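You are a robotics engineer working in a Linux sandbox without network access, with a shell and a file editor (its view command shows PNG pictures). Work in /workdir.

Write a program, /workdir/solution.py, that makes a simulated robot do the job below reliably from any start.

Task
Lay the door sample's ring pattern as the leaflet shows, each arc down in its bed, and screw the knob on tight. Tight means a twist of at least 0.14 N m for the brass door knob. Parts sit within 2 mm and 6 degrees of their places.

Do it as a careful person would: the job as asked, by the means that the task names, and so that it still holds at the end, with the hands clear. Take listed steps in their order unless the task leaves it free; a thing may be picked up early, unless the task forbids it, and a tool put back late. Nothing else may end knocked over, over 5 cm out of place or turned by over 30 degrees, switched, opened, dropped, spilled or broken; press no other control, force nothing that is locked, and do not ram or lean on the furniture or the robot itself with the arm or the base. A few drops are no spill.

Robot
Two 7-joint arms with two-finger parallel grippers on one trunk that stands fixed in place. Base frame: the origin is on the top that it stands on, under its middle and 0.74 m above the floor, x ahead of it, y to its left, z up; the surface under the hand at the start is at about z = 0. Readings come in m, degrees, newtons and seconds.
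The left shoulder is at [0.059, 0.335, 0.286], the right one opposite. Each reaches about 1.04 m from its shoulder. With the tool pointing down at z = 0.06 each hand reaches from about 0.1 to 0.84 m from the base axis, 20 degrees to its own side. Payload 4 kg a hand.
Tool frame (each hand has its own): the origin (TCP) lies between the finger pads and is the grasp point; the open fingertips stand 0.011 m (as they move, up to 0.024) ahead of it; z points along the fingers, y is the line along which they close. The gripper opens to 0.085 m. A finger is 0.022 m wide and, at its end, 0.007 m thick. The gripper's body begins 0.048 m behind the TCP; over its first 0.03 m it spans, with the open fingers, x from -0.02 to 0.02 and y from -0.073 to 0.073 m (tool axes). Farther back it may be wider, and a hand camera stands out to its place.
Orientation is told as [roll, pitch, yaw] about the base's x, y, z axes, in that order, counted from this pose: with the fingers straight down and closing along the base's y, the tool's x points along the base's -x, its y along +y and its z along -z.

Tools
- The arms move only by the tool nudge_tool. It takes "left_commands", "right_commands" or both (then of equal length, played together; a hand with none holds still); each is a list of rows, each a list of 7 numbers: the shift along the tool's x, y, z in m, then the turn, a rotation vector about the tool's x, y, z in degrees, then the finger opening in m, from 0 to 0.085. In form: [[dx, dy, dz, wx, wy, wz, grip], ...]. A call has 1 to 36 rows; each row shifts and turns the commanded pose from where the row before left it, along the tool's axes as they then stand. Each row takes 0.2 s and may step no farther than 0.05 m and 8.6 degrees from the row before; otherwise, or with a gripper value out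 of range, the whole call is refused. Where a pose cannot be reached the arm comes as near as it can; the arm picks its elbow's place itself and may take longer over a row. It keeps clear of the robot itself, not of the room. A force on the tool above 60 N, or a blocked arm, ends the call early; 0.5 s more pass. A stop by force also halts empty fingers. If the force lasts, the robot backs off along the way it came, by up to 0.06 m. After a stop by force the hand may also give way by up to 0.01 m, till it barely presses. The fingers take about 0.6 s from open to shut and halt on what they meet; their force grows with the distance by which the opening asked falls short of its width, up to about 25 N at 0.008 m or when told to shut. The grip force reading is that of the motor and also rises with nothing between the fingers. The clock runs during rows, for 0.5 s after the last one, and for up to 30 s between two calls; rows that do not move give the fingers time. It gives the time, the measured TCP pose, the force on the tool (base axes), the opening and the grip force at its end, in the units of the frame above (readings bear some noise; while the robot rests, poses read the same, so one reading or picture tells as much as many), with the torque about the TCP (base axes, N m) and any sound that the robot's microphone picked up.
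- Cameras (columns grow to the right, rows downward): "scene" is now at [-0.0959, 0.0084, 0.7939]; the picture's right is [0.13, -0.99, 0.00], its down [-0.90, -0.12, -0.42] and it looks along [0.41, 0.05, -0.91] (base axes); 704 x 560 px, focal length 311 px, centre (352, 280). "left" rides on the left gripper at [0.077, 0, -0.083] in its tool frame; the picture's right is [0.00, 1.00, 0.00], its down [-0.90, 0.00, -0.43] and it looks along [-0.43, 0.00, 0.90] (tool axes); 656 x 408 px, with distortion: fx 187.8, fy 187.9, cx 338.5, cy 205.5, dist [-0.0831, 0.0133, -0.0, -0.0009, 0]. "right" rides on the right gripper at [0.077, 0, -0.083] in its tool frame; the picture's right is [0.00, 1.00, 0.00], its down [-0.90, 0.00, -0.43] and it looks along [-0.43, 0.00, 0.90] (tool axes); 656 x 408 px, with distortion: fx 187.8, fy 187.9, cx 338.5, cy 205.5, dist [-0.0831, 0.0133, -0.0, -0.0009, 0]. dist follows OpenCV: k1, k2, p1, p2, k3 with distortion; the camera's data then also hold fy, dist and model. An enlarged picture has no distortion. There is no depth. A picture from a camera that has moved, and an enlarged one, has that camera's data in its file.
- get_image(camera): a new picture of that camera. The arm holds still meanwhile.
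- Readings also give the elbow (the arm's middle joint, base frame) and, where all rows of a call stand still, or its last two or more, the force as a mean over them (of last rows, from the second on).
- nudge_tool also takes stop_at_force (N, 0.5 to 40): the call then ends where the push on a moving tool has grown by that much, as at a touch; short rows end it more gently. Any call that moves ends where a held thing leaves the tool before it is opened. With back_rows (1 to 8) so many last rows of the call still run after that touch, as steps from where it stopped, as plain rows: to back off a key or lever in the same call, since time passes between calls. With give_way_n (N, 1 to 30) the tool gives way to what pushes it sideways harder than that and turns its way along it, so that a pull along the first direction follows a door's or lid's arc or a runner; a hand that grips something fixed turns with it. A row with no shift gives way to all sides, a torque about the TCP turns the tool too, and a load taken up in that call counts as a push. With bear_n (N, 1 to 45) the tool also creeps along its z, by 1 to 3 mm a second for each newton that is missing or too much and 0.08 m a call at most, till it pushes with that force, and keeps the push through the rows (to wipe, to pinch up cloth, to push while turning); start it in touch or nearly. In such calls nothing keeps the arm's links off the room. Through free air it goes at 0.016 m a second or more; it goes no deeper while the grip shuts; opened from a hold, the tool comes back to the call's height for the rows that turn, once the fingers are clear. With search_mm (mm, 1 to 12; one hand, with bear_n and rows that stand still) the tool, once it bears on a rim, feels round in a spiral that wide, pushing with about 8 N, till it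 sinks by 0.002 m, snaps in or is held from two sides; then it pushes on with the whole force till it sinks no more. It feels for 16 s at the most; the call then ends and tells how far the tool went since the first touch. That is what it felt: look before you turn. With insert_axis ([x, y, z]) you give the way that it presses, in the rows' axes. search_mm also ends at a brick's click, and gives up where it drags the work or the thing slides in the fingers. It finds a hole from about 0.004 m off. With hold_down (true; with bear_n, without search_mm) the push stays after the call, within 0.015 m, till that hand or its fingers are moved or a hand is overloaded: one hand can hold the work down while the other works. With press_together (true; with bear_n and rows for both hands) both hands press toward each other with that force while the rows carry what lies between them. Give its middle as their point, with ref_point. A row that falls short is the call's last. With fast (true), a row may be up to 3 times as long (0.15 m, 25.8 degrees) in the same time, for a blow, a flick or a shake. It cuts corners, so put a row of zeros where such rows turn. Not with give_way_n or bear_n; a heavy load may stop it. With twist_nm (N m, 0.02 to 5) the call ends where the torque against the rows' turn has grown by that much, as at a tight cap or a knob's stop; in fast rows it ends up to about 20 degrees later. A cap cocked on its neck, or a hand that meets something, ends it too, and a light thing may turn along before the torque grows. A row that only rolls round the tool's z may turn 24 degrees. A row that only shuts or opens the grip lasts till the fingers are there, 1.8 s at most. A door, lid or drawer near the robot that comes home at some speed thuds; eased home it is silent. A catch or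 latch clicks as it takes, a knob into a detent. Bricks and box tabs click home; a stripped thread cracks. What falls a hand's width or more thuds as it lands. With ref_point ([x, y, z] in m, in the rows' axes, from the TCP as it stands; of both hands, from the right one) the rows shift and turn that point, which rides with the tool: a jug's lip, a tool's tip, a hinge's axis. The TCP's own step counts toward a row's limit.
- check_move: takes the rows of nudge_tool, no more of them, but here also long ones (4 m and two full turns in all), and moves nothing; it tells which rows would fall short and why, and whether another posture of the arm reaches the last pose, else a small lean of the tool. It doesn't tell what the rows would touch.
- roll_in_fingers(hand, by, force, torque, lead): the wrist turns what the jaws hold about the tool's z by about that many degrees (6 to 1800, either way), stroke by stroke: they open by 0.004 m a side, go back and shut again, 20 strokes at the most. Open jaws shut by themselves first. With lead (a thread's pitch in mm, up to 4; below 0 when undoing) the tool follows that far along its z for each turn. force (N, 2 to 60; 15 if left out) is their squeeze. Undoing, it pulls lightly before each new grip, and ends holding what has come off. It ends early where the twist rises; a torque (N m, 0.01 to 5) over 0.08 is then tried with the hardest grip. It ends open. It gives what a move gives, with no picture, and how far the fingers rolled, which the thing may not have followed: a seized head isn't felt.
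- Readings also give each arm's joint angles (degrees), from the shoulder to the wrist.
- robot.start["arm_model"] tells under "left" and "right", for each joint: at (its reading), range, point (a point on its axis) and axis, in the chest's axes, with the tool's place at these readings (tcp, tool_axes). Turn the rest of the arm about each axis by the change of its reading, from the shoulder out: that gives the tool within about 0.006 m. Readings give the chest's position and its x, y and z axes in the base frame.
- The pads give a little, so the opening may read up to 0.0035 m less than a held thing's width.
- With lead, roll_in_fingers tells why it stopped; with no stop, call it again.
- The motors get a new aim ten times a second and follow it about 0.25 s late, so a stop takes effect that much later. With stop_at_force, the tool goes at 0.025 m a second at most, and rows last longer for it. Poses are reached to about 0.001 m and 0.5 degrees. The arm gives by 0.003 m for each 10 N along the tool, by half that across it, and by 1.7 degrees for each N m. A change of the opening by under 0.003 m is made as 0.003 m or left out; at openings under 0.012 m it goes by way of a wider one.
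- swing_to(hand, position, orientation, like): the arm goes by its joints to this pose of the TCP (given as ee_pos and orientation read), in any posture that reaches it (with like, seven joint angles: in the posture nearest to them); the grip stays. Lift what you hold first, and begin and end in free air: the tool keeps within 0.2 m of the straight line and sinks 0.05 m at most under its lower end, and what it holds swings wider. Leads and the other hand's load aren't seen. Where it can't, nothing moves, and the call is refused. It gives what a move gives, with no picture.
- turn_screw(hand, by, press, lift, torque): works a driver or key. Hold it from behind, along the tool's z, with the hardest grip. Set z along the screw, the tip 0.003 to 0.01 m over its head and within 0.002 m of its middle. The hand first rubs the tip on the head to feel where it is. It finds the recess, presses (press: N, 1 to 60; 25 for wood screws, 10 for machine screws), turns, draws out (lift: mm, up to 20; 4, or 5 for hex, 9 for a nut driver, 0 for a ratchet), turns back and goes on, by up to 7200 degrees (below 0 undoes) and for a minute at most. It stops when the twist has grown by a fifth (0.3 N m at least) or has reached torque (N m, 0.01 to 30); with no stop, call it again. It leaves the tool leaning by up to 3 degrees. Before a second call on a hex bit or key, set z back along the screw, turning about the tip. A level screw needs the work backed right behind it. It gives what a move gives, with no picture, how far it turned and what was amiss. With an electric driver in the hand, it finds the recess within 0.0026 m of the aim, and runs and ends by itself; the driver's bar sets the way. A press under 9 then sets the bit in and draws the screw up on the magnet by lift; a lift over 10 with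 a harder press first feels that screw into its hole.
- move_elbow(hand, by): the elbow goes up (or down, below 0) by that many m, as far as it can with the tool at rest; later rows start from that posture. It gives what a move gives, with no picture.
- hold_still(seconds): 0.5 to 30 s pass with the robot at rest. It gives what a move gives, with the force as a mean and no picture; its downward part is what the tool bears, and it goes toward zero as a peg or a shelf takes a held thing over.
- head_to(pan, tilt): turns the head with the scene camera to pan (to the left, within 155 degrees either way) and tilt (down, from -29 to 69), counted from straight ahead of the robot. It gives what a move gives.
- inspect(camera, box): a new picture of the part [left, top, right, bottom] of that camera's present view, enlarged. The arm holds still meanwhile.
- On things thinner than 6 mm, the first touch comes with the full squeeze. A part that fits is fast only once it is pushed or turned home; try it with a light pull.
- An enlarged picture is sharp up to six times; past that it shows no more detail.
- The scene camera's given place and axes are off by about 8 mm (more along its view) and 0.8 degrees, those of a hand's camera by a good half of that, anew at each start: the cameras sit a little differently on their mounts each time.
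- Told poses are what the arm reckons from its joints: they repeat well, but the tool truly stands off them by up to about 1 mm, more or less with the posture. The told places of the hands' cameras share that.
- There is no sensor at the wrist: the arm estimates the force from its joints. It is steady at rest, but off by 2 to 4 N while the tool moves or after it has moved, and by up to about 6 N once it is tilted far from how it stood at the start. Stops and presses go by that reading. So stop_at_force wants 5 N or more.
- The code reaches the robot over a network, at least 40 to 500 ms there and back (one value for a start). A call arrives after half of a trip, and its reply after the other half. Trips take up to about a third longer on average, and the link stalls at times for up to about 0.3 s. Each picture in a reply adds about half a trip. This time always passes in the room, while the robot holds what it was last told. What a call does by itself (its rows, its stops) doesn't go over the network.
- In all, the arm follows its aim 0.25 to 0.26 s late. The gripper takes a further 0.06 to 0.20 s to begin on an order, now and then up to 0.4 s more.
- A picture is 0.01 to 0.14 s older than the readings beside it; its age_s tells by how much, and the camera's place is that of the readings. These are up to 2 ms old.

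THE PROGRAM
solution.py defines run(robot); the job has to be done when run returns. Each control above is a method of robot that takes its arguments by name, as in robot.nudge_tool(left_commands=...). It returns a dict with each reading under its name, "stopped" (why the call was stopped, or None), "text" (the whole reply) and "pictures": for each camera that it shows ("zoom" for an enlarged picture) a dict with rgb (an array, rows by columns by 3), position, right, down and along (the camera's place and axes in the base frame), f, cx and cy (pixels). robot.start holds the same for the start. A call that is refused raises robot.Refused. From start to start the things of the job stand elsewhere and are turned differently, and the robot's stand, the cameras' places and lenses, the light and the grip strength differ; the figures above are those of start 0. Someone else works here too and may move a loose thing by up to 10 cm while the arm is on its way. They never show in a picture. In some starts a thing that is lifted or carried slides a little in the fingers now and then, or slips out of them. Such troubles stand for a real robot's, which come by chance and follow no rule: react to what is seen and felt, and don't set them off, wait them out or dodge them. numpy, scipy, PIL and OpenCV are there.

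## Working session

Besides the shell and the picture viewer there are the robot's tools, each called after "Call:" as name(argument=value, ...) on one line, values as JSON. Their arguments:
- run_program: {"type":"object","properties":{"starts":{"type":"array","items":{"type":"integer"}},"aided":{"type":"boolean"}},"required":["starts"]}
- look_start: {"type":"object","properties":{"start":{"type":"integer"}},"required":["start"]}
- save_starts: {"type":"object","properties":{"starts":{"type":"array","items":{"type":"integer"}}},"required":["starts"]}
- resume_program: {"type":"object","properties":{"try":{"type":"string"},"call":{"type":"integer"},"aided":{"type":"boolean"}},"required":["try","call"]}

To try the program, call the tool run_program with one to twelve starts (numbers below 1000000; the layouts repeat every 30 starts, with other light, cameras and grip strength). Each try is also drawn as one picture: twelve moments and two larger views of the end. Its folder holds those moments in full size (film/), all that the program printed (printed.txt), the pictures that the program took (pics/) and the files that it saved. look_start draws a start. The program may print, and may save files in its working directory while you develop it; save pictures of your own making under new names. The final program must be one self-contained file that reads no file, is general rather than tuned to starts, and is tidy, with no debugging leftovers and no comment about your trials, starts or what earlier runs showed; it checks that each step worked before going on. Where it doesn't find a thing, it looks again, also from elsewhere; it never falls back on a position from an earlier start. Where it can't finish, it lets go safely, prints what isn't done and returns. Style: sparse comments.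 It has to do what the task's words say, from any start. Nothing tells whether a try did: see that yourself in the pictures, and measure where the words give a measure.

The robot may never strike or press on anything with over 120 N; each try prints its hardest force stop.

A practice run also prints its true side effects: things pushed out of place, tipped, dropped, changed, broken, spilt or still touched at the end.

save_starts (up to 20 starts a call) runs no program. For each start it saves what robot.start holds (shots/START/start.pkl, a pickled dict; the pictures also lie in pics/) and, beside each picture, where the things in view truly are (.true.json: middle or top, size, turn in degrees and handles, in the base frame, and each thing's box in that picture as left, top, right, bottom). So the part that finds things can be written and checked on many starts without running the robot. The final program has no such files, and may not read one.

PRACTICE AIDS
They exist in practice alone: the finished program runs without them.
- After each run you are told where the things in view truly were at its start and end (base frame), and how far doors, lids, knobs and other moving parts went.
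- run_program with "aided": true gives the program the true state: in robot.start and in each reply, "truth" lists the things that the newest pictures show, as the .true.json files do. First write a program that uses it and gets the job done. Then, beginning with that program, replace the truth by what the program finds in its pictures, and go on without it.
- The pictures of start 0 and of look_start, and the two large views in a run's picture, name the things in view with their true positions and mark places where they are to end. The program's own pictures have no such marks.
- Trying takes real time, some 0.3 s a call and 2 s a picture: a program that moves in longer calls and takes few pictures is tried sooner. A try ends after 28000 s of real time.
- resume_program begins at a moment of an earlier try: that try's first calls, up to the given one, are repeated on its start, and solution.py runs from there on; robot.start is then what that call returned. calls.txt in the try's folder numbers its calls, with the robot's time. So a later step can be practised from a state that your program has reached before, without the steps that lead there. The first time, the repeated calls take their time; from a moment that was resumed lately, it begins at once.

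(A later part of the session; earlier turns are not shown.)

View /workdir/runs/002_start1/pics/000_scene.png

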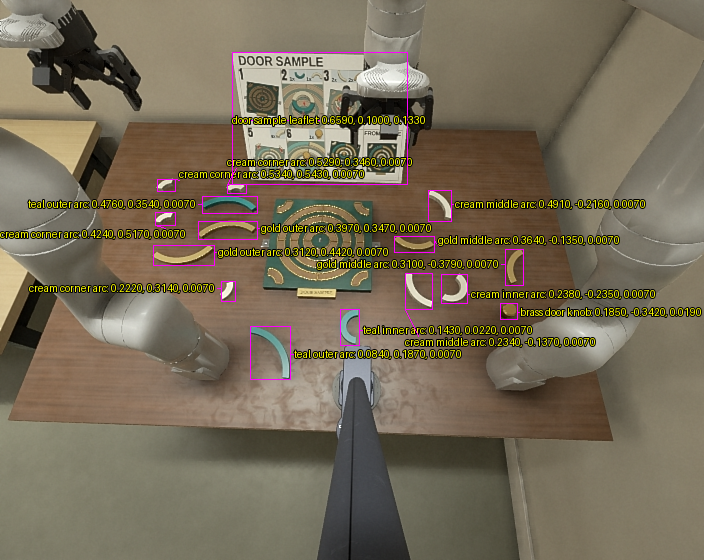

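```bash
cd /workdir; python3 - <<'E'
import json,glob
for s in range(20):
    T={}
    for c in ['scene','left','right']:
        for t in json.load(open(f'shots/{s}/pics/000_{c}.true.json'))['things']:
            T[(t['name'],tuple(t['centre']))]=t
    print(s,len(T))
    for k,t in sorted(T.items()):
        print('   ',t['name'],t['centre'],t['size'],t['yaw'],t['tilt'], {a:b for a,b in t.items() if a not in ('name','centre','size','yaw','tilt','box','foot_top_z')})
E
```

```text
0 16
    brass door knob [0.319, -0.202, 0.019] [0.032, 0.032, 0.037] -48.0 0 {}
    cream corner arc [0.122, 0.041, 0.007] [0.05, 0.02, 0.014] -89.0 0 {}
    cream corner arc [0.158, 0.514, 0.007] [0.05, 0.02, 0.014] -31.0 0 {}
    cream corner arc [0.397, 0.403, 0.007] [0.05, 0.02, 0.014] 127.0 0 {}
    cream corner arc [0.475, 0.251, 0.007] [0.05, 0.02, 0.014] -21.0 0 {}
    cream inner arc [0.208, -0.43, 0.007] [0.082, 0.039, 0.014] -31.0 0 {}
    cream middle arc [0.199, -0.273, 0.007] [0.102, 0.031, 0.014] 76.0 0 {}
    cream middle arc [0.516, -0.089, 0.007] [0.102, 0.031, 0.014] 77.0 0 {}
    door sample leaflet [0.659, 0.027, 0.133] [0.42, 0.193, 0.265] -91.0 0 {}
    gold middle arc [0.439, -0.443, 0.007] [0.102, 0.031, 0.014] -167.0 0 {}
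    gold middle arc [0.442, -0.219, 0.007] [0.102, 0.031, 0.014] -72.0 0 {}
    gold outer arc [0.06, 0.17, 0.007] [0.149, 0.041, 0.014] -87.0 0 {}
    gold outer arc [0.344, 0.267, 0.007] [0.149, 0.041, 0.014] -103.0 0 {}
    teal inner arc [0.325, -0.379, 0.007] [0.082, 0.039, 0.014] 160.0 0 {}
    teal outer arc [0.268, 0.242, 0.007] [0.149, 0.041, 0.014] -89.0 0 {}
    teal outer arc [0.593, 0.408, 0.007] [0.149, 0.041, 0.014] 47.0 0 {}
1 16
    brass door knob [0.185, -0.342, 0.019] [0.032, 0.032, 0.037] 8.0 0 {}
    cream corner arc [0.222, 0.314, 0.007] [0.05, 0.02, 0.014] 159.0 0 {}
    cream corner arc [0.424, 0.517, 0.007] [0.05, 0.02, 0.014] -55.0 0 {}
    cream corner arc [0.529, 0.346, 0.007] [0.05, 0.02, 0.014] -82.0 0 {}
    cream corner arc [0.534, 0.543, 0.007] [0.05, 0.02, 0.014] -48.0 0 {}
    cream inner arc [0.238, -0.235, 0.007] [0.082, 0.039, 0.014] 145.0 0 {}
    cream middle arc [0.234, -0.137, 0.007] [0.102, 0.031, 0.014] 33.0 0 {}
    cream middle arc [0.491, -0.216, 0.007] [0.102, 0.031, 0.014] -152.0 0 {}
    door sample leaflet [0.659, 0.1, 0.133] [0.42, 0.193, 0.265] -90.0 0 {}
    gold middle arc [0.31, -0.379, 0.007] [0.102, 0.031, 0.014] -21.0 0 {}
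    gold middle arc [0.364, -0.135, 0.007] [0.102, 0.031, 0.014] 82.0 0 {}
    gold outer arc [0.312, 0.442, 0.007] [0.149, 0.041, 0.014] 101.0 0 {}
    gold outer arc [0.397, 0.347, 0.007] [0.149, 0.041, 0.014] -81.0 0 {}
    teal inner arc [0.143, 0.022, 0.007] [0.082, 0.039, 0.014] -3.0 0 {}
    teal outer arc [0.084, 0.187, 0.007] [0.149, 0.041, 0.014] -139.0 0 {}
    teal outer arc [0.476, 0.354, 0.007] [0.149, 0.041, 0.014] -92.0 0 {}
2 16
    brass door knob [0.323, -0.548, 0.019] [0.032, 0.032, 0.037] -10.0 0 {}
    cream corner arc [0.234, 0.297, 0.007] [0.05, 0.02, 0.014] 47.0 0 {}
    cream corner arc [0.282, 0.156, 0.007] [0.05, 0.02, 0.014] 149.0 0 {}
    cream corner arc [0.4, 0.12, 0.007] [0.05, 0.02, 0.014] -162.0 0 {}
    cream corner arc [0.555, 0.293, 0.007] [0.05, 0.02, 0.014] 130.0 0 {}
    cream inner arc [0.186, -0.37, 0.007] [0.082, 0.039, 0.014] -66.0 0 {}
    cream middle arc [0.463, -0.481, 0.007] [0.102, 0.031, 0.014] 21.0 0 {}
    cream middle arc [0.56, -0.59, 0.007] [0.102, 0.031, 0.014] 62.0 0 {}
    door sample leaflet [0.659, -0.2, 0.133] [0.42, 0.193, 0.265] -90.0 0 {}
    gold middle arc [0.18, -0.545, 0.007] [0.102, 0.031, 0.014] -82.0 0 {}
    gold middle arc [0.334, -0.447, 0.007] [0.102, 0.031, 0.014] -15.0 0 {}
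    gold outer arc [0.097, 0.098, 0.007] [0.149, 0.041, 0.014] 100.0 0 {}
    gold outer arc [0.541, 0.073, 0.007] [0.149, 0.041, 0.014] -163.0 0 {}
    teal inner arc [0.394, -0.645, 0.007] [0.082, 0.039, 0.014] -38.0 0 {}
    teal outer arc [0.372, 0.001, 0.007] [0.149, 0.041, 0.014] -7.0 0 {}
    teal outer arc [0.471, 0.195, 0.007] [0.149, 0.041, 0.014] -8.0 0 {}
3 16
    brass door knob [0.516, -0.053, 0.019] [0.032, 0.032, 0.037] 85.0 0 {}
    cream corner arc [0.274, 0.316, 0.007] [0.05, 0.02, 0.014] -1.0 0 {}
    cream corner arc [0.311, 0.462, 0.007] [0.05, 0.02, 0.014] -170.0 0 {}
    cream corner arc [0.33, 0.374, 0.007] [0.05, 0.02, 0.014] 115.0 0 {}
    cream corner arc [0.508, 0.514, 0.007] [0.05, 0.02, 0.014] -180.0 0 {}
    cream inner arc [0.188, -0.352, 0.007] [0.082, 0.039, 0.014] -86.0 0 {}
    cream middle arc [0.143, -0.043, 0.007] [0.102, 0.031, 0.014] -91.0 0 {}
    cream middle arc [0.439, -0.226, 0.007] [0.102, 0.031, 0.014] 137.0 0 {}
    door sample leaflet [0.657, -0.009, 0.133] [0.42, 0.193, 0.265] -92.0 0 {}
    gold middle arc [0.168, -0.182, 0.007] [0.102, 0.031, 0.014] -22.0 0 {}
    gold middle arc [0.32, -0.214, 0.007] [0.102, 0.031, 0.014] -97.0 0 {}
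    gold outer arc [0.187, 0.355, 0.007] [0.149, 0.041, 0.014] 73.0 0 {}
    gold outer arc [0.305, 0.21, 0.007] [0.149, 0.041, 0.014] -167.0 0 {}
    teal inner arc [0.323, -0.328, 0.007] [0.082, 0.039, 0.014] 110.0 0 {}
    teal outer arc [0.476, 0.383, 0.007] [0.149, 0.041, 0.014] -40.0 0 {}
    teal outer arc [0.553, 0.27, 0.007] [0.149, 0.041, 0.014] 174.0 0 {}
4 16
    brass door knob [0.5, -0.017, 0.019] [0.032, 0.032, 0.037] 137.0 0 {}
    cream corner arc [0.147, 0.257, 0.007] [0.05, 0.02, 0.014] 178.0 0 {}
    cream corner arc [0.207, 0.57, 0.007] [0.05, 0.02, 0.014] -80.0 0 {}
    cream corner arc [0.484, 0.316, 0.007] [0.05, 0.02, 0.014] -94.0 0 {}
    cream corner arc [0.554, 0.412, 0.007] [0.05, 0.02, 0.014] 140.0 0 {}
    cream inner arc [0.218, -0.113, 0.007] [0.082, 0.039, 0.014] -97.0 0 {}
    cream middle arc [0.301, -0.287, 0.007] [0.102, 0.031, 0.014] 114.0 0 {}
    cream middle arc [0.389, -0.101, 0.007] [0.102, 0.031, 0.014] -157.0 0 {}
    door sample leaflet [0.655, 0.112, 0.133] [0.42, 0.193, 0.265] -92.0 0 {}
    gold middle arc [0.134, -0.198, 0.007] [0.102, 0.031, 0.014] -130.0 0 {}
    gold middle arc [0.466, -0.214, 0.007] [0.102, 0.031, 0.014] -1.0 0 {}
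    gold outer arc [0.123, 0.14, 0.007] [0.149, 0.041, 0.014] -93.0 0 {}
    gold outer arc [0.385, 0.35, 0.007] [0.149, 0.041, 0.014] 105.0 0 {}
    teal inner arc [0.385, -0.405, 0.007] [0.082, 0.039, 0.014] -128.0 0 {}
    teal outer arc [0.276, 0.358, 0.007] [0.149, 0.041, 0.014] -93.0 0 {}
    teal outer arc [0.37, 0.537, 0.007] [0.149, 0.041, 0.014] -136.0 0 {}
5 16
    brass door knob [0.308, -0.344, 0.019] [0.032, 0.032, 0.037] 47.0 0 {}
    cream corner arc [0.275, 0.63, 0.007] [0.05, 0.02, 0.014] 81.0 0 {}
    cream corner arc [0.277, 0.248, 0.007] [0.05, 0.02, 0.014] 14.0 0 {}
    cream corner arc [0.371, 0.64, 0.007] [0.05, 0.02, 0.014] 154.0 0 {}
    cream corner arc [0.455, 0.299, 0.007] [0.05, 0.02, 0.014] 145.0 0 {}
    cream inner arc [0.447, -0.297, 0.007] [0.082, 0.039, 0.014] 177.0 0 {}
    cream middle arc [0.13, 0.036, 0.007] [0.102, 0.031, 0.014] -76.0 0 {}
    cream middle arc [0.477, -0.17, 0.007] [0.102, 0.031, 0.014] -26.0 0 {}
    door sample leaflet [0.648, 0.121, 0.133] [0.42, 0.193, 0.265] -92.0 0 {}
    gold middle arc [0.155, -0.122, 0.007] [0.102, 0.031, 0.014] -23.0 0 {}
    gold middle arc [0.342, -0.097, 0.007] [0.102, 0.031, 0.014] -159.0 0 {}
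    gold outer arc [0.304, 0.36, 0.007] [0.149, 0.041, 0.014] -72.0 0 {}
    gold outer arc [0.581, 0.486, 0.007] [0.149, 0.041, 0.014] 46.0 0 {}
    teal inner arc [0.179, -0.355, 0.007] [0.082, 0.039, 0.014] 58.0 0 {}
    teal outer arc [0.175, 0.341, 0.007] [0.149, 0.041, 0.014] 60.0 0 {}
    teal outer arc [0.396, 0.498, 0.007] [0.149, 0.041, 0.014] 16.0 0 {}
6 16
    brass door knob [0.119, -0.127, 0.019] [0.032, 0.032, 0.037] -149.0 0 {}
    cream corner arc [0.138, 0.235, 0.007] [0.05, 0.02, 0.014] -29.0 0 {}
    cream corner arc [0.297, 0.236, 0.007] [0.05, 0.02, 0.014] -31.0 0 {}
    cream corner arc [0.354, 0.349, 0.007] [0.05, 0.02, 0.014] 84.0 0 {}
    cream corner arc [0.376, 0.237, 0.007] [0.05, 0.02, 0.014] 141.0 0 {}
    cream inner arc [0.214, -0.353, 0.007] [0.082, 0.039, 0.014] 141.0 0 {}
    cream middle arc [0.395, -0.276, 0.007] [0.102, 0.031, 0.014] 1.0 0 {}
    cream middle arc [0.539, -0.377, 0.007] [0.102, 0.031, 0.014] -46.0 0 {}
    door sample leaflet [0.582, -0.058, 0.133] [0.42, 0.193, 0.265] -96.0 0 {}
    gold middle arc [0.093, -0.239, 0.007] [0.102, 0.031, 0.014] 166.0 0 {}
    gold middle arc [0.347, -0.518, 0.007] [0.102, 0.031, 0.014] 143.0 0 {}
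    gold outer arc [0.191, 0.374, 0.007] [0.149, 0.041, 0.014] 56.0 0 {}
    gold outer arc [0.256, 0.151, 0.007] [0.149, 0.041, 0.014] -159.0 0 {}
    teal inner arc [0.364, -0.379, 0.007] [0.082, 0.039, 0.014] -49.0 0 {}
    teal outer arc [0.361, 0.433, 0.007] [0.149, 0.041, 0.014] 11.0 0 {}
    teal outer arc [0.495, 0.241, 0.007] [0.149, 0.041, 0.014] 177.0 0 {}
7 16
    brass door knob [0.306, -0.277, 0.019] [0.032, 0.032, 0.037] 161.0 0 {}
    cream corner arc [0.144, 0.473, 0.007] [0.05, 0.02, 0.014] -131.0 0 {}
    cream corner arc [0.165, 0.343, 0.007] [0.05, 0.02, 0.014] 178.0 0 {}
    cream corner arc [0.227, 0.542, 0.007] [0.05, 0.02, 0.014] 146.0 0 {}
    cream corner arc [0.284, 0.475, 0.007] [0.05, 0.02, 0.014] 105.0 0 {}
    cream inner arc [0.158, -0.355, 0.007] [0.082, 0.039, 0.014] -67.0 0 {}
    cream middle arc [0.153, 0.025, 0.007] [0.102, 0.031, 0.014] -58.0 0 {}
    cream middle arc [0.516, -0.058, 0.007] [0.102, 0.031, 0.014] 105.0 0 {}
    door sample leaflet [0.659, 0.1, 0.133] [0.42, 0.193, 0.265] -90.0 0 {}
    gold middle arc [0.258, -0.144, 0.007] [0.102, 0.031, 0.014] -141.0 0 {}
    gold middle arc [0.452, -0.332, 0.007] [0.102, 0.031, 0.014] 164.0 0 {}
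    gold outer arc [0.394, 0.374, 0.007] [0.149, 0.041, 0.014] -101.0 0 {}
    gold outer arc [0.604, 0.425, 0.007] [0.149, 0.041, 0.014] -78.0 0 {}
    teal inner arc [0.408, -0.149, 0.007] [0.082, 0.039, 0.014] 171.0 0 {}
    teal outer arc [0.241, 0.325, 0.007] [0.149, 0.041, 0.014] -96.0 0 {}
    teal outer arc [0.493, 0.336, 0.007] [0.149, 0.041, 0.014] 76.0 0 {}
8 16
    brass door knob [0.383, -0.144, 0.019] [0.032, 0.032, 0.037] -142.0 0 {}
    cream corner arc [0.155, 0.429, 0.007] [0.05, 0.02, 0.014] -120.0 0 {}
    cream corner arc [0.522, 0.445, 0.007] [0.05, 0.02, 0.014] -175.0 0 {}
    cream corner arc [0.574, 0.298, 0.007] [0.05, 0.02, 0.014] -82.0 0 {}
    cream corner arc [0.596, 0.447, 0.007] [0.05, 0.02, 0.014] 58.0 0 {}
    cream inner arc [0.115, -0.067, 0.007] [0.082, 0.039, 0.014] -71.0 0 {}
    cream middle arc [0.246, -0.352, 0.007] [0.102, 0.031, 0.014] 10.0 0 {}
    cream middle arc [0.33, -0.216, 0.007] [0.102, 0.031, 0.014] 174.0 0 {}
    door sample leaflet [0.65, 0.01, 0.133] [0.42, 0.193, 0.265] -88.0 0 {}
    gold middle arc [0.465, -0.295, 0.007] [0.102, 0.031, 0.014] -101.0 0 {}
    gold middle arc [0.51, 0.024, 0.007] [0.102, 0.031, 0.014] -96.0 0 {}
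    gold outer arc [0.278, 0.294, 0.007] [0.149, 0.041, 0.014] -111.0 0 {}
    gold outer arc [0.405, 0.439, 0.007] [0.149, 0.041, 0.014] 81.0 0 {}
    teal inner arc [0.148, -0.207, 0.007] [0.082, 0.039, 0.014] -34.0 0 {}
    teal outer arc [0.161, 0.211, 0.007] [0.149, 0.041, 0.014] 84.0 0 {}
    teal outer arc [0.45, 0.237, 0.007] [0.149, 0.041, 0.014] -85.0 0 {}
9 15
    cream corner arc [0.162, 0.181, 0.007] [0.05, 0.02, 0.014] -24.0 0 {}
    cream corner arc [0.24, 0.054, 0.007] [0.05, 0.02, 0.014] -164.0 0 {}
    cream corner arc [0.345, 0.175, 0.007] [0.05, 0.02, 0.014] 132.0 0 {}
    cream corner arc [0.436, 0.267, 0.007] [0.05, 0.02, 0.014] -8.0 0 {}
    cream inner arc [0.188, -0.452, 0.007] [0.082, 0.039, 0.014] -82.0 0 {}
    cream middle arc [0.278, -0.372, 0.007] [0.102, 0.031, 0.014] 109.0 0 {}
    cream middle arc [0.431, -0.359, 0.007] [0.102, 0.031, 0.014] -140.0 0 {}
    door sample leaflet [0.615, -0.145, 0.133] [0.42, 0.193, 0.265] -89.0 0 {}
    gold middle arc [0.101, -0.128, 0.007] [0.102, 0.031, 0.014] 82.0 0 {}
    gold middle arc [0.358, -0.537, 0.007] [0.102, 0.031, 0.014] 113.0 0 {}
    gold outer arc [0.244, 0.344, 0.007] [0.149, 0.041, 0.014] 27.0 0 {}
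    gold outer arc [0.471, -0.064, 0.007] [0.149, 0.041, 0.014] -93.0 0 {}
    teal inner arc [0.469, -0.583, 0.007] [0.082, 0.039, 0.014] 100.0 0 {}
    teal outer arc [0.118, 0.018, 0.007] [0.149, 0.041, 0.014] 105.0 0 {}
    teal outer arc [0.623, 0.182, 0.007] [0.149, 0.041, 0.014] 53.0 0 {}
10 15
    brass door knob [0.508, -0.274, 0.019] [0.032, 0.032, 0.037] 131.0 0 {}
    cream corner arc [0.171, 0.185, 0.007] [0.05, 0.02, 0.014] -14.0 0 {}
    cream corner arc [0.18, -0.09, 0.007] [0.05, 0.02, 0.014] 30.0 0 {}
    cream corner arc [0.355, 0.243, 0.007] [0.05, 0.02, 0.014] 67.0 0 {}
    cream corner arc [0.439, 0.24, 0.007] [0.05, 0.02, 0.014] 104.0 0 {}
    cream inner arc [0.116, -0.19, 0.007] [0.082, 0.039, 0.014] -52.0 0 {}
    cream middle arc [0.227, -0.471, 0.007] [0.102, 0.031, 0.014] 6.0 0 {}
    cream middle arc [0.526, -0.593, 0.007] [0.102, 0.031, 0.014] -20.0 0 {}
    door sample leaflet [0.652, -0.219, 0.133] [0.42, 0.193, 0.265] -92.0 0 {}
    gold middle arc [0.343, -0.44, 0.007] [0.102, 0.031, 0.014] -90.0 0 {}
    gold outer arc [0.345, 0.052, 0.007] [0.149, 0.041, 0.014] -107.0 0 {}
    gold outer arc [0.61, 0.208, 0.007] [0.149, 0.041, 0.014] 15.0 0 {}
    teal inner arc [0.402, -0.528, 0.007] [0.082, 0.039, 0.014] 0.0 0 {}
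    teal outer arc [0.195, 0.1, 0.007] [0.149, 0.041, 0.014] 14.0 0 {}
    teal outer arc [0.465, 0.099, 0.007] [0.149, 0.041, 0.014] -80.0 0 {}
11 16
    brass door knob [0.312, -0.14, 0.019] [0.032, 0.032, 0.037] -8.0 0 {}
    cream corner arc [0.172, 0.37, 0.007] [0.05, 0.02, 0.014] 87.0 0 {}
    cream corner arc [0.248, 0.521, 0.007] [0.05, 0.02, 0.014] -73.0 0 {}
    cream corner arc [0.303, 0.204, 0.007] [0.05, 0.02, 0.014] -86.0 0 {}
    cream corner arc [0.467, 0.461, 0.007] [0.05, 0.02, 0.014] 77.0 0 {}
    cream inner arc [0.272, -0.418, 0.007] [0.082, 0.039, 0.014] -18.0 0 {}
    cream middle arc [0.102, -0.205, 0.007] [0.102, 0.031, 0.014] -108.0 0 {}
    cream middle arc [0.325, -0.32, 0.007] [0.102, 0.031, 0.014] 147.0 0 {}
    door sample leaflet [0.65, 0.025, 0.133] [0.42, 0.193, 0.265] -89.0 0 {}
    gold middle arc [0.182, -0.154, 0.007] [0.102, 0.031, 0.014] 112.0 0 {}
    gold middle arc [0.44, -0.21, 0.007] [0.102, 0.031, 0.014] -32.0 0 {}
    gold outer arc [0.139, 0.214, 0.007] [0.149, 0.041, 0.014] 90.0 0 {}
    gold outer arc [0.434, 0.297, 0.007] [0.149, 0.041, 0.014] -89.0 0 {}
    teal inner arc [0.461, -0.312, 0.007] [0.082, 0.039, 0.014] -151.0 0 {}
    teal outer arc [0.352, 0.439, 0.007] [0.149, 0.041, 0.014] 75.0 0 {}
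    teal outer arc [0.493, 0.255, 0.007] [0.149, 0.041, 0.014] -89.0 0 {}
12 16
    brass door knob [0.488, -0.367, 0.019] [0.032, 0.032, 0.037] -17.0 0 {}
    cream corner arc [0.181, 0.091, 0.007] [0.05, 0.02, 0.014] -87.0 0 {}
    cream corner arc [0.216, 0.45, 0.007] [0.05, 0.02, 0.014] 112.0 0 {}
    cream corner arc [0.32, 0.368, 0.007] [0.05, 0.02, 0.014] 116.0 0 {}
    cream corner arc [0.44, 0.406, 0.007] [0.05, 0.02, 0.014] 136.0 0 {}
    cream inner arc [0.325, -0.398, 0.007] [0.082, 0.039, 0.014] -89.0 0 {}
    cream middle arc [0.127, -0.044, 0.007] [0.102, 0.031, 0.014] -19.0 0 {}
    cream middle arc [0.416, -0.245, 0.007] [0.102, 0.031, 0.014] 54.0 0 {}
    door sample leaflet [0.654, 0.038, 0.133] [0.42, 0.193, 0.265] -89.0 0 {}
    gold middle arc [0.148, -0.166, 0.007] [0.102, 0.031, 0.014] 121.0 0 {}
    gold middle arc [0.305, -0.261, 0.007] [0.102, 0.031, 0.014] -113.0 0 {}
    gold outer arc [0.285, 0.227, 0.007] [0.149, 0.041, 0.014] -71.0 0 {}
    gold outer arc [0.413, 0.268, 0.007] [0.149, 0.041, 0.014] -89.0 0 {}
    teal inner arc [0.169, -0.286, 0.007] [0.082, 0.039, 0.014] 100.0 0 {}
    teal outer arc [0.104, 0.191, 0.007] [0.149, 0.041, 0.014] -176.0 0 {}
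    teal outer arc [0.57, 0.336, 0.007] [0.149, 0.041, 0.014] -166.0 0 {}
13 16
    brass door knob [0.527, -0.112, 0.019] [0.032, 0.032, 0.037] 67.0 0 {}
    cream corner arc [0.088, 0.455, 0.007] [0.05, 0.02, 0.014] 70.0 0 {}
    cream corner arc [0.158, 0.272, 0.007] [0.05, 0.02, 0.014] -104.0 0 {}
    cream corner arc [0.198, 0.341, 0.007] [0.05, 0.02, 0.014] -84.0 0 {}
    cream corner arc [0.361, 0.538, 0.007] [0.05, 0.02, 0.014] -68.0 0 {}
    cream inner arc [0.049, -0.099, 0.007] [0.082, 0.039, 0.014] -164.0 0 {}
    cream middle arc [0.157, -0.171, 0.007] [0.102, 0.031, 0.014] 7.0 0 {}
    cream middle arc [0.365, -0.379, 0.007] [0.102, 0.031, 0.014] 172.0 0 {}
    door sample leaflet [0.663, 0.037, 0.133] [0.42, 0.193, 0.265] -91.0 0 {}
    gold middle arc [0.203, -0.296, 0.007] [0.102, 0.031, 0.014] 129.0 0 {}
    gold middle arc [0.32, -0.244, 0.007] [0.102, 0.031, 0.014] -67.0 0 {}
    gold outer arc [0.343, 0.295, 0.007] [0.149, 0.041, 0.014] -91.0 0 {}
    gold outer arc [0.424, 0.239, 0.007] [0.149, 0.041, 0.014] -84.0 0 {}
    teal inner arc [0.579, -0.442, 0.007] [0.082, 0.039, 0.014] -11.0 0 {}
    teal outer arc [0.248, 0.216, 0.007] [0.149, 0.041, 0.014] -91.0 0 {}
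    teal outer arc [0.577, 0.423, 0.007] [0.149, 0.041, 0.014] -134.0 0 {}
14 16
    brass door knob [0.047, -0.433, 0.019] [0.032, 0.032, 0.037] -106.0 0 {}
    cream corner arc [0.102, 0.033, 0.007] [0.05, 0.02, 0.014] -36.0 0 {}
    cream corner arc [0.148, 0.19, 0.007] [0.05, 0.02, 0.014] 19.0 0 {}
    cream corner arc [0.317, 0.248, 0.007] [0.05, 0.02, 0.014] -127.0 0 {}
    cream corner arc [0.557, 0.097, 0.007] [0.05, 0.02, 0.014] 37.0 0 {}
    cream inner arc [0.229, -0.477, 0.007] [0.082, 0.039, 0.014] -42.0 0 {}
    cream middle arc [0.369, -0.597, 0.007] [0.102, 0.031, 0.014] 106.0 0 {}
    cream middle arc [0.421, -0.475, 0.007] [0.102, 0.031, 0.014] 50.0 0 {}
    door sample leaflet [0.661, -0.202, 0.133] [0.42, 0.193, 0.265] -89.0 0 {}
    gold middle arc [0.155, -0.322, 0.007] [0.102, 0.031, 0.014] 90.0 0 {}
    gold middle arc [0.332, -0.429, 0.007] [0.102, 0.031, 0.014] -80.0 0 {}
    gold outer arc [0.296, 0.075, 0.007] [0.149, 0.041, 0.014] -133.0 0 {}
    gold outer arc [0.402, 0.055, 0.007] [0.149, 0.041, 0.014] -87.0 0 {}
    teal inner arc [0.48, -0.589, 0.007] [0.082, 0.039, 0.014] 180.0 0 {}
    teal outer arc [0.09, -0.144, 0.007] [0.149, 0.041, 0.014] -18.0 0 {}
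    teal outer arc [0.474, 0.07, 0.007] [0.149, 0.041, 0.014] -90.0 0 {}
15 16
    brass door knob [0.54, -0.273, 0.019] [0.032, 0.032, 0.037] 163.0 0 {}
    cream corner arc [0.158, 0.401, 0.007] [0.05, 0.02, 0.014] -120.0 0 {}
    cream corner arc [0.21, 0.587, 0.007] [0.05, 0.02, 0.014] 170.0 0 {}
    cream corner arc [0.218, 0.503, 0.007] [0.05, 0.02, 0.014] 24.0 0 {}
    cream corner arc [0.308, 0.567, 0.007] [0.05, 0.02, 0.014] 109.0 0 {}
    cream inner arc [0.219, -0.366, 0.007] [0.082, 0.039, 0.014] -16.0 0 {}
    cream middle arc [0.128, -0.217, 0.007] [0.102, 0.031, 0.014] -111.0 0 {}
    cream middle arc [0.482, -0.122, 0.007] [0.102, 0.031, 0.014] 73.0 0 {}
    door sample leaflet [0.66, 0.106, 0.133] [0.42, 0.193, 0.265] -89.0 0 {}
    gold middle arc [0.16, -0.082, 0.007] [0.102, 0.031, 0.014] -46.0 0 {}
    gold middle arc [0.349, -0.123, 0.007] [0.102, 0.031, 0.014] 43.0 0 {}
    gold outer arc [0.273, 0.377, 0.007] [0.149, 0.041, 0.014] -172.0 0 {}
    gold outer arc [0.41, 0.433, 0.007] [0.149, 0.041, 0.014] -96.0 0 {}
    teal inner arc [0.413, -0.272, 0.007] [0.082, 0.039, 0.014] -28.0 0 {}
    teal outer arc [0.167, 0.235, 0.007] [0.149, 0.041, 0.014] 74.0 0 {}
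    teal outer arc [0.62, 0.402, 0.007] [0.149, 0.041, 0.014] 24.0 0 {}
16 16
    brass door knob [0.405, -0.196, 0.019] [0.032, 0.032, 0.037] 114.0 0 {}
    cream corner arc [0.198, 0.392, 0.007] [0.05, 0.02, 0.014] -103.0 0 {}
    cream corner arc [0.337, 0.453, 0.007] [0.05, 0.02, 0.014] 0.0 0 {}
    cream corner arc [0.458, 0.43, 0.007] [0.05, 0.02, 0.014] 43.0 0 {}
    cream corner arc [0.587, 0.327, 0.007] [0.05, 0.02, 0.014] 107.0 0 {}
    cream inner arc [0.217, -0.387, 0.007] [0.082, 0.039, 0.014] 27.0 0 {}
    cream middle arc [0.106, -0.207, 0.007] [0.102, 0.031, 0.014] -105.0 0 {}
    cream middle arc [0.403, -0.451, 0.007] [0.102, 0.031, 0.014] 146.0 0 {}
    door sample leaflet [0.659, 0.0, 0.133] [0.42, 0.193, 0.265] -90.0 0 {}
    gold middle arc [0.515, 0.034, 0.007] [0.102, 0.031, 0.014] 97.0 0 {}
    gold middle arc [0.534, -0.341, 0.007] [0.102, 0.031, 0.014] -52.0 0 {}
    gold outer arc [0.206, 0.274, 0.007] [0.149, 0.041, 0.014] 7.0 0 {}
    gold outer arc [0.332, 0.278, 0.007] [0.149, 0.041, 0.014] -99.0 0 {}
    teal inner arc [0.33, -0.312, 0.007] [0.082, 0.039, 0.014] -29.0 0 {}
    teal outer arc [0.081, 0.121, 0.007] [0.149, 0.041, 0.014] 89.0 0 {}
    teal outer arc [0.465, 0.255, 0.007] [0.149, 0.041, 0.014] -114.0 0 {}
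17 15
    brass door knob [0.384, -0.389, 0.019] [0.032, 0.032, 0.037] 80.0 0 {}
    cream corner arc [0.247, 0.086, 0.007] [0.05, 0.02, 0.014] -90.0 0 {}
    cream corner arc [0.25, 0.264, 0.007] [0.05, 0.02, 0.014] -59.0 0 {}
    cream corner arc [0.339, 0.247, 0.007] [0.05, 0.02, 0.014] 167.0 0 {}
    cream corner arc [0.497, 0.237, 0.007] [0.05, 0.02, 0.014] -81.0 0 {}
    cream inner arc [0.388, -0.486, 0.007] [0.082, 0.039, 0.014] 84.0 0 {}
    cream middle arc [0.19, -0.345, 0.007] [0.102, 0.031, 0.014] 130.0 0 {}
    cream middle arc [0.592, -0.466, 0.007] [0.102, 0.031, 0.014] -152.0 0 {}
    door sample leaflet [0.664, -0.082, 0.133] [0.42, 0.193, 0.265] -91.0 0 {}
    gold middle arc [0.187, -0.629, 0.007] [0.102, 0.031, 0.014] -91.0 0 {}
    gold middle arc [0.296, -0.492, 0.007] [0.102, 0.031, 0.014] 42.0 0 {}
    gold outer arc [0.473, -0.017, 0.007] [0.149, 0.041, 0.014] -130.0 0 {}
    gold outer arc [0.496, 0.332, 0.007] [0.149, 0.041, 0.014] -17.0 0 {}
    teal outer arc [0.139, 0.005, 0.007] [0.149, 0.041, 0.014] 123.0 0 {}
    teal outer arc [0.324, 0.152, 0.007] [0.149, 0.041, 0.014] -2.0 0 {}
18 16
    brass door knob [0.249, -0.589, 0.019] [0.032, 0.032, 0.037] -52.0 0 {}
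    cream corner arc [0.195, 0.073, 0.007] [0.05, 0.02, 0.014] -162.0 0 {}
    cream corner arc [0.31, 0.111, 0.007] [0.05, 0.02, 0.014] -17.0 0 {}
    cream corner arc [0.572, 0.256, 0.007] [0.05, 0.02, 0.014] -82.0 0 {}
    cream corner arc [0.617, 0.187, 0.007] [0.05, 0.02, 0.014] 85.0 0 {}
    cream inner arc [0.216, -0.396, 0.007] [0.082, 0.039, 0.014] -4.0 0 {}
    cream middle arc [0.074, -0.178, 0.007] [0.102, 0.031, 0.014] 13.0 0 {}
    cream middle arc [0.528, -0.451, 0.007] [0.102, 0.031, 0.014] 25.0 0 {}
    door sample leaflet [0.62, -0.115, 0.133] [0.42, 0.193, 0.265] -92.0 0 {}
    gold middle arc [0.35, -0.367, 0.007] [0.102, 0.031, 0.014] -144.0 0 {}
    gold middle arc [0.45, -0.556, 0.007] [0.102, 0.031, 0.014] -1.0 0 {}
    gold outer arc [0.306, 0.234, 0.007] [0.149, 0.041, 0.014] 142.0 0 {}
    gold outer arc [0.34, 0.438, 0.007] [0.149, 0.041, 0.014] -2.0 0 {}
    teal inner arc [0.316, -0.486, 0.007] [0.082, 0.039, 0.014] -160.0 0 {}
    teal outer arc [0.093, 0.136, 0.007] [0.149, 0.041, 0.014] -117.0 0 {}
    teal outer arc [0.447, 0.202, 0.007] [0.149, 0.041, 0.014] -79.0 0 {}
19 16
    brass door knob [0.42, -0.183, 0.019] [0.032, 0.032, 0.037] 36.0 0 {}
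    cream corner arc [0.183, 0.356, 0.007] [0.05, 0.02, 0.014] -83.0 0 {}
    cream corner arc [0.214, 0.197, 0.007] [0.05, 0.02, 0.014] 91.0 0 {}
    cream corner arc [0.443, 0.49, 0.007] [0.05, 0.02, 0.014] -173.0 0 {}
    cream corner arc [0.568, 0.39, 0.007] [0.05, 0.02, 0.014] 68.0 0 {}
    cream inner arc [0.309, -0.186, 0.007] [0.082, 0.039, 0.014] 36.0 0 {}
    cream middle arc [0.176, -0.099, 0.007] [0.102, 0.031, 0.014] -81.0 0 {}
    cream middle arc [0.498, -0.118, 0.007] [0.102, 0.031, 0.014] 59.0 0 {}
    door sample leaflet [0.657, 0.092, 0.133] [0.42, 0.193, 0.265] -88.0 0 {}
    gold middle arc [0.168, 0.042, 0.007] [0.102, 0.031, 0.014] -48.0 0 {}
    gold middle arc [0.335, -0.083, 0.007] [0.102, 0.031, 0.014] 10.0 0 {}
    gold outer arc [0.328, 0.546, 0.007] [0.149, 0.041, 0.014] -139.0 0 {}
    gold outer arc [0.395, 0.349, 0.007] [0.149, 0.041, 0.014] -81.0 0 {}
    teal inner arc [0.408, -0.326, 0.007] [0.082, 0.039, 0.014] -77.0 0 {}
    teal outer arc [0.287, 0.346, 0.007] [0.149, 0.041, 0.014] 101.0 0 {}
    teal outer arc [0.485, 0.376, 0.007] [0.149, 0.041, 0.014] -95.0 0 {}
```

```bash
cd /workdir; python3 - <<'E'
import pickle,numpy as np,cv2
ims=[]
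for s in range(20):
    d=pickle.load(open(f'shots/{s}/start.pkl','rb'))
    ims.append(d['pictures']['scene']['rgb'][20:470,:,:])
    print(s,d['left_ee_pos'],d['right_ee_pos'],d['head pan, tilt'],d['left_joint angles'],d['right_joint angles'],d['pictures']['scene']['f'],d['pictures']['left']['f'],d['pictures']['left']['dist'],d['chest position'])
import os;os.makedirs('v',exist_ok=True)
for k in range(0,20,6):
    g=ims[k:k+6]
    while len(g)<6:g.append(g[0]*0)
    m=np.vstack([np.hstack(g[i:i+2]) for i in (0,2,4)])
    cv2.imwrite(f'v/m{k}.png',m[...,::-1])
E
```

```text
0 [0.4854, 0.2444, 0.285] [0.3628, -0.1003, 0.3451] [7.5, 65.4] [-15.7, 23.1, -39.4, 87.3, 14.9, 75.0, 154.6] [20.5, 10.5, -20.2, 88.5, 3.7, 81.6, 139.1] 311.3 187.8 [-0.0831  0.0133 -0.     -0.0009  0.    ] [-0.0, -0.0001, 0.2858]
1 [0.4347, 0.4518, 0.3524] [0.3749, -0.0326, 0.3368] [2.1, 65.3] [10.0, 12.0, 35.9, 86.5, -7.2, 83.8, -153.9] [39.2, 17.0, -5.6, 80.9, 1.6, 82.2, 135.2] 355.0 187.8 [-0.0831  0.0133 -0.     -0.0009  0.    ] [0.0001, 0.0001, 0.2857]
2 [0.5411, 0.0517, 0.307] [0.4261, -0.4564, 0.3372] [-19.5, 60.2] [18.3, 37.4, -25.6, 56.7, 15.2, 88.7, 140.5] [26.9, 14.8, 60.1, 90.5, -12.9, 82.1, -145.8] 343.3 187.8 [-0.0831  0.0133 -0.     -0.0009  0.    ] [0.0001, -0.0001, 0.2858]
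3 [0.4404, 0.5084, 0.3324] [0.3761, 0.0091, 0.255] [0.6, 61.4] [7.0, 17.5, 44.7, 85.4, -12.3, 82.0, -142.1] [44.8, 23.6, -3.0, 86.3, 1.3, 70.1, 132.1] 334.5 187.8 [-0.0831  0.0133 -0.     -0.0009  0.    ] [-0.0001, -0.0, 0.2859]
4 [0.4753, 0.4093, 0.312] [0.4531, -0.077, 0.3465] [10.5, 62.6] [35.7, 26.6, 72.0, 88.2, -25.4, 83.6, -142.7] [21.3, 22.7, -18.0, 72.0, 6.9, 86.4, 141.6] 330.4 187.8 [-0.0831  0.0133 -0.     -0.0009  0.    ] [0.0, 0.0002, 0.2858]
5 [0.5009, 0.4889, 0.3405] [0.3743, 0.0381, 0.349] [11.0, 66.7] [10.5, 26.1, 50.4, 74.6, -19.8, 88.2, -142.5] [49.0, 23.8, -0.5, 68.4, 0.2, 87.7, 130.5] 332.7 187.8 [-0.0831  0.0133 -0.     -0.0009  0.    ] [-0.0, 0.0001, 0.2859]
6 [0.4605, 0.2893, 0.3533] [0.4451, -0.1142, 0.2746] [0.6, 62.0] [-38.2, 24.0, -66.8, 82.4, 22.0, 87.8, 152.4] [7.0, 23.2, -32.4, 87.4, 12.7, 73.1, 139.1] 305.8 187.8 [-0.0831  0.0133 -0.     -0.0009  0.    ] [0.0, -0.0001, 0.2859]
7 [0.4171, 0.4681, 0.3167] [0.3759, 0.0079, 0.3088] [10.2, 61.5] [21.4, 13.7, 54.3, 94.2, -11.3, 77.9, -145.5] [45.8, 21.4, -1.3, 79.5, 0.3, 79.0, 132.8] 263.5 187.8 [-0.0831  0.0133 -0.     -0.0009  0.    ] [0.0001, 0.0001, 0.286]
8 [0.4646, 0.3442, 0.262] [0.3755, -0.0192, 0.3437] [2.6, 63.3] [46.3, 26.7, 71.3, 98.2, -26.2, 74.4, -149.5] [45.0, 18.0, 0.9, 77.9, -0.3, 84.0, 135.9] 314.6 187.8 [-0.0831  0.0133 -0.     -0.0009  0.    ] [0.0, 0.0001, 0.2859]
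9 [0.3754, 0.0279, 0.2719] [0.4825, -0.5678, 0.291] [-8.9, 62.5] [39.1, 19.6, -6.3, 89.4, 2.2, 71.2, 134.3] [-7.4, 27.1, 35.9, 78.3, -15.7, 79.6, -136.9] 324.2 187.8 [-0.0831  0.0133 -0.     -0.0009  0.    ] [-0.0001, -0.0, 0.2861]
10 [0.4493, 0.0983, 0.2794] [0.5129, -0.3983, 0.3024] [-27.8, 57.2] [10.7, 24.1, -29.8, 84.6, 12.2, 74.6, 138.3] [30.5, 29.9, 64.7, 83.0, -27.0, 83.9, -145.9] 268.6 187.8 [-0.0831  0.0133 -0.     -0.0009  0.    ] [0.0, 0.0001, 0.2859]
11 [0.5038, 0.4034, 0.3399] [0.3678, -0.0799, 0.3269] [10.6, 66.7] [26.4, 24.7, 56.8, 78.7, -20.4, 87.3, -151.3] [25.9, 13.0, -16.5, 88.6, 3.7, 78.9, 137.2] 306.8 187.8 [-0.0831  0.0133 -0.     -0.0009  0.    ] [0.0001, 0.0, 0.2859]
12 [0.4724, 0.3498, 0.2662] [0.4455, -0.1145, 0.3074] [2.0, 63.5] [47.1, 31.6, 78.4, 96.3, -31.6, 78.5, -143.6] [7.5, 21.7, -31.6, 82.9, 11.4, 78.6, 140.4] 266.8 187.8 [-0.0831  0.0133 -0.     -0.0009  0.    ] [0.0, -0.0, 0.2856]
13 [0.5031, 0.4806, 0.3074] [0.3756, 0.0169, 0.3541] [4.5, 65.1] [8.4, 25.4, 43.1, 79.6, -17.1, 81.7, -145.6] [50.0, 21.5, 3.9, 71.0, -1.4, 87.5, 133.7] 323.6 187.8 [-0.0831  0.0133 -0.     -0.0009  0.    ] [0.0001, 0.0001, 0.2859]
14 [0.5436, -0.0059, 0.2797] [0.4241, -0.4622, 0.2726] [-14.2, 64.7] [28.1, 41.9, -16.1, 51.5, 10.7, 87.8, 139.3] [23.3, 17.6, 57.3, 99.7, -15.8, 71.2, -142.0] 268.6 187.8 [-0.0831  0.0133 -0.     -0.0009  0.    ] [-0.0, 0.0001, 0.2857]
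15 [0.4586, 0.4339, 0.3078] [0.3743, 0.0366, 0.3104] [9.2, 61.5] [27.8, 20.5, 60.1, 90.7, -18.1, 79.2, -145.9] [48.9, 24.2, -0.6, 74.9, 0.3, 80.9, 130.6] 295.5 187.8 [-0.0831  0.0133 -0.     -0.0009  0.    ] [0.0001, 0.0, 0.2858]
16 [0.4186, 0.1898, 0.3282] [0.4824, -0.25, 0.3232] [3.3, 62.3] [-2.9, 12.7, -30.3, 90.0, 6.5, 79.0, 152.0] [-29.0, 28.6, -64.2, 82.3, 25.7, 84.8, 145.5] 280.9 187.8 [-0.0831  0.0133 -0.     -0.0009  0.    ] [-0.0, 0.0001, 0.2858]
17 [0.4448, 0.1172, 0.2956] [0.453, -0.3006, 0.2848] [-19.3, 63.8] [7.4, 21.8, -31.2, 84.9, 11.4, 76.4, 140.5] [-45.9, 39.7, -88.1, 94.0, 39.8, 85.7, 134.7] 315.1 187.8 [-0.0831  0.0133 -0.     -0.0009  0.    ] [-0.0001, 0.0001, 0.2857]
18 [0.4368, 0.1428, 0.3194] [0.4411, -0.1313, 0.3236] [-7.1, 60.5] [-0.9, 19.5, -38.4, 84.9, 12.2, 79.7, 142.0] [0.8, 20.7, -38.5, 82.7, 12.9, 80.9, 140.5] 307.0 187.8 [-0.0831  0.0133 -0.     -0.0009  0.    ] [0.0001, -0.0001, 0.2858]
19 [0.4735, 0.4449, 0.2841] [0.376, 0.0113, 0.2627] [14.4, 61.5] [30.8, 30.5, 74.0, 90.9, -29.6, 81.2, -134.2] [47.3, 23.4, 0.5, 85.1, -0.2, 71.6, 133.2] 287.1 187.8 [-0.0831  0.0133 -0.     -0.0009  0.    ] [0.0, 0.0, 0.2857]
```

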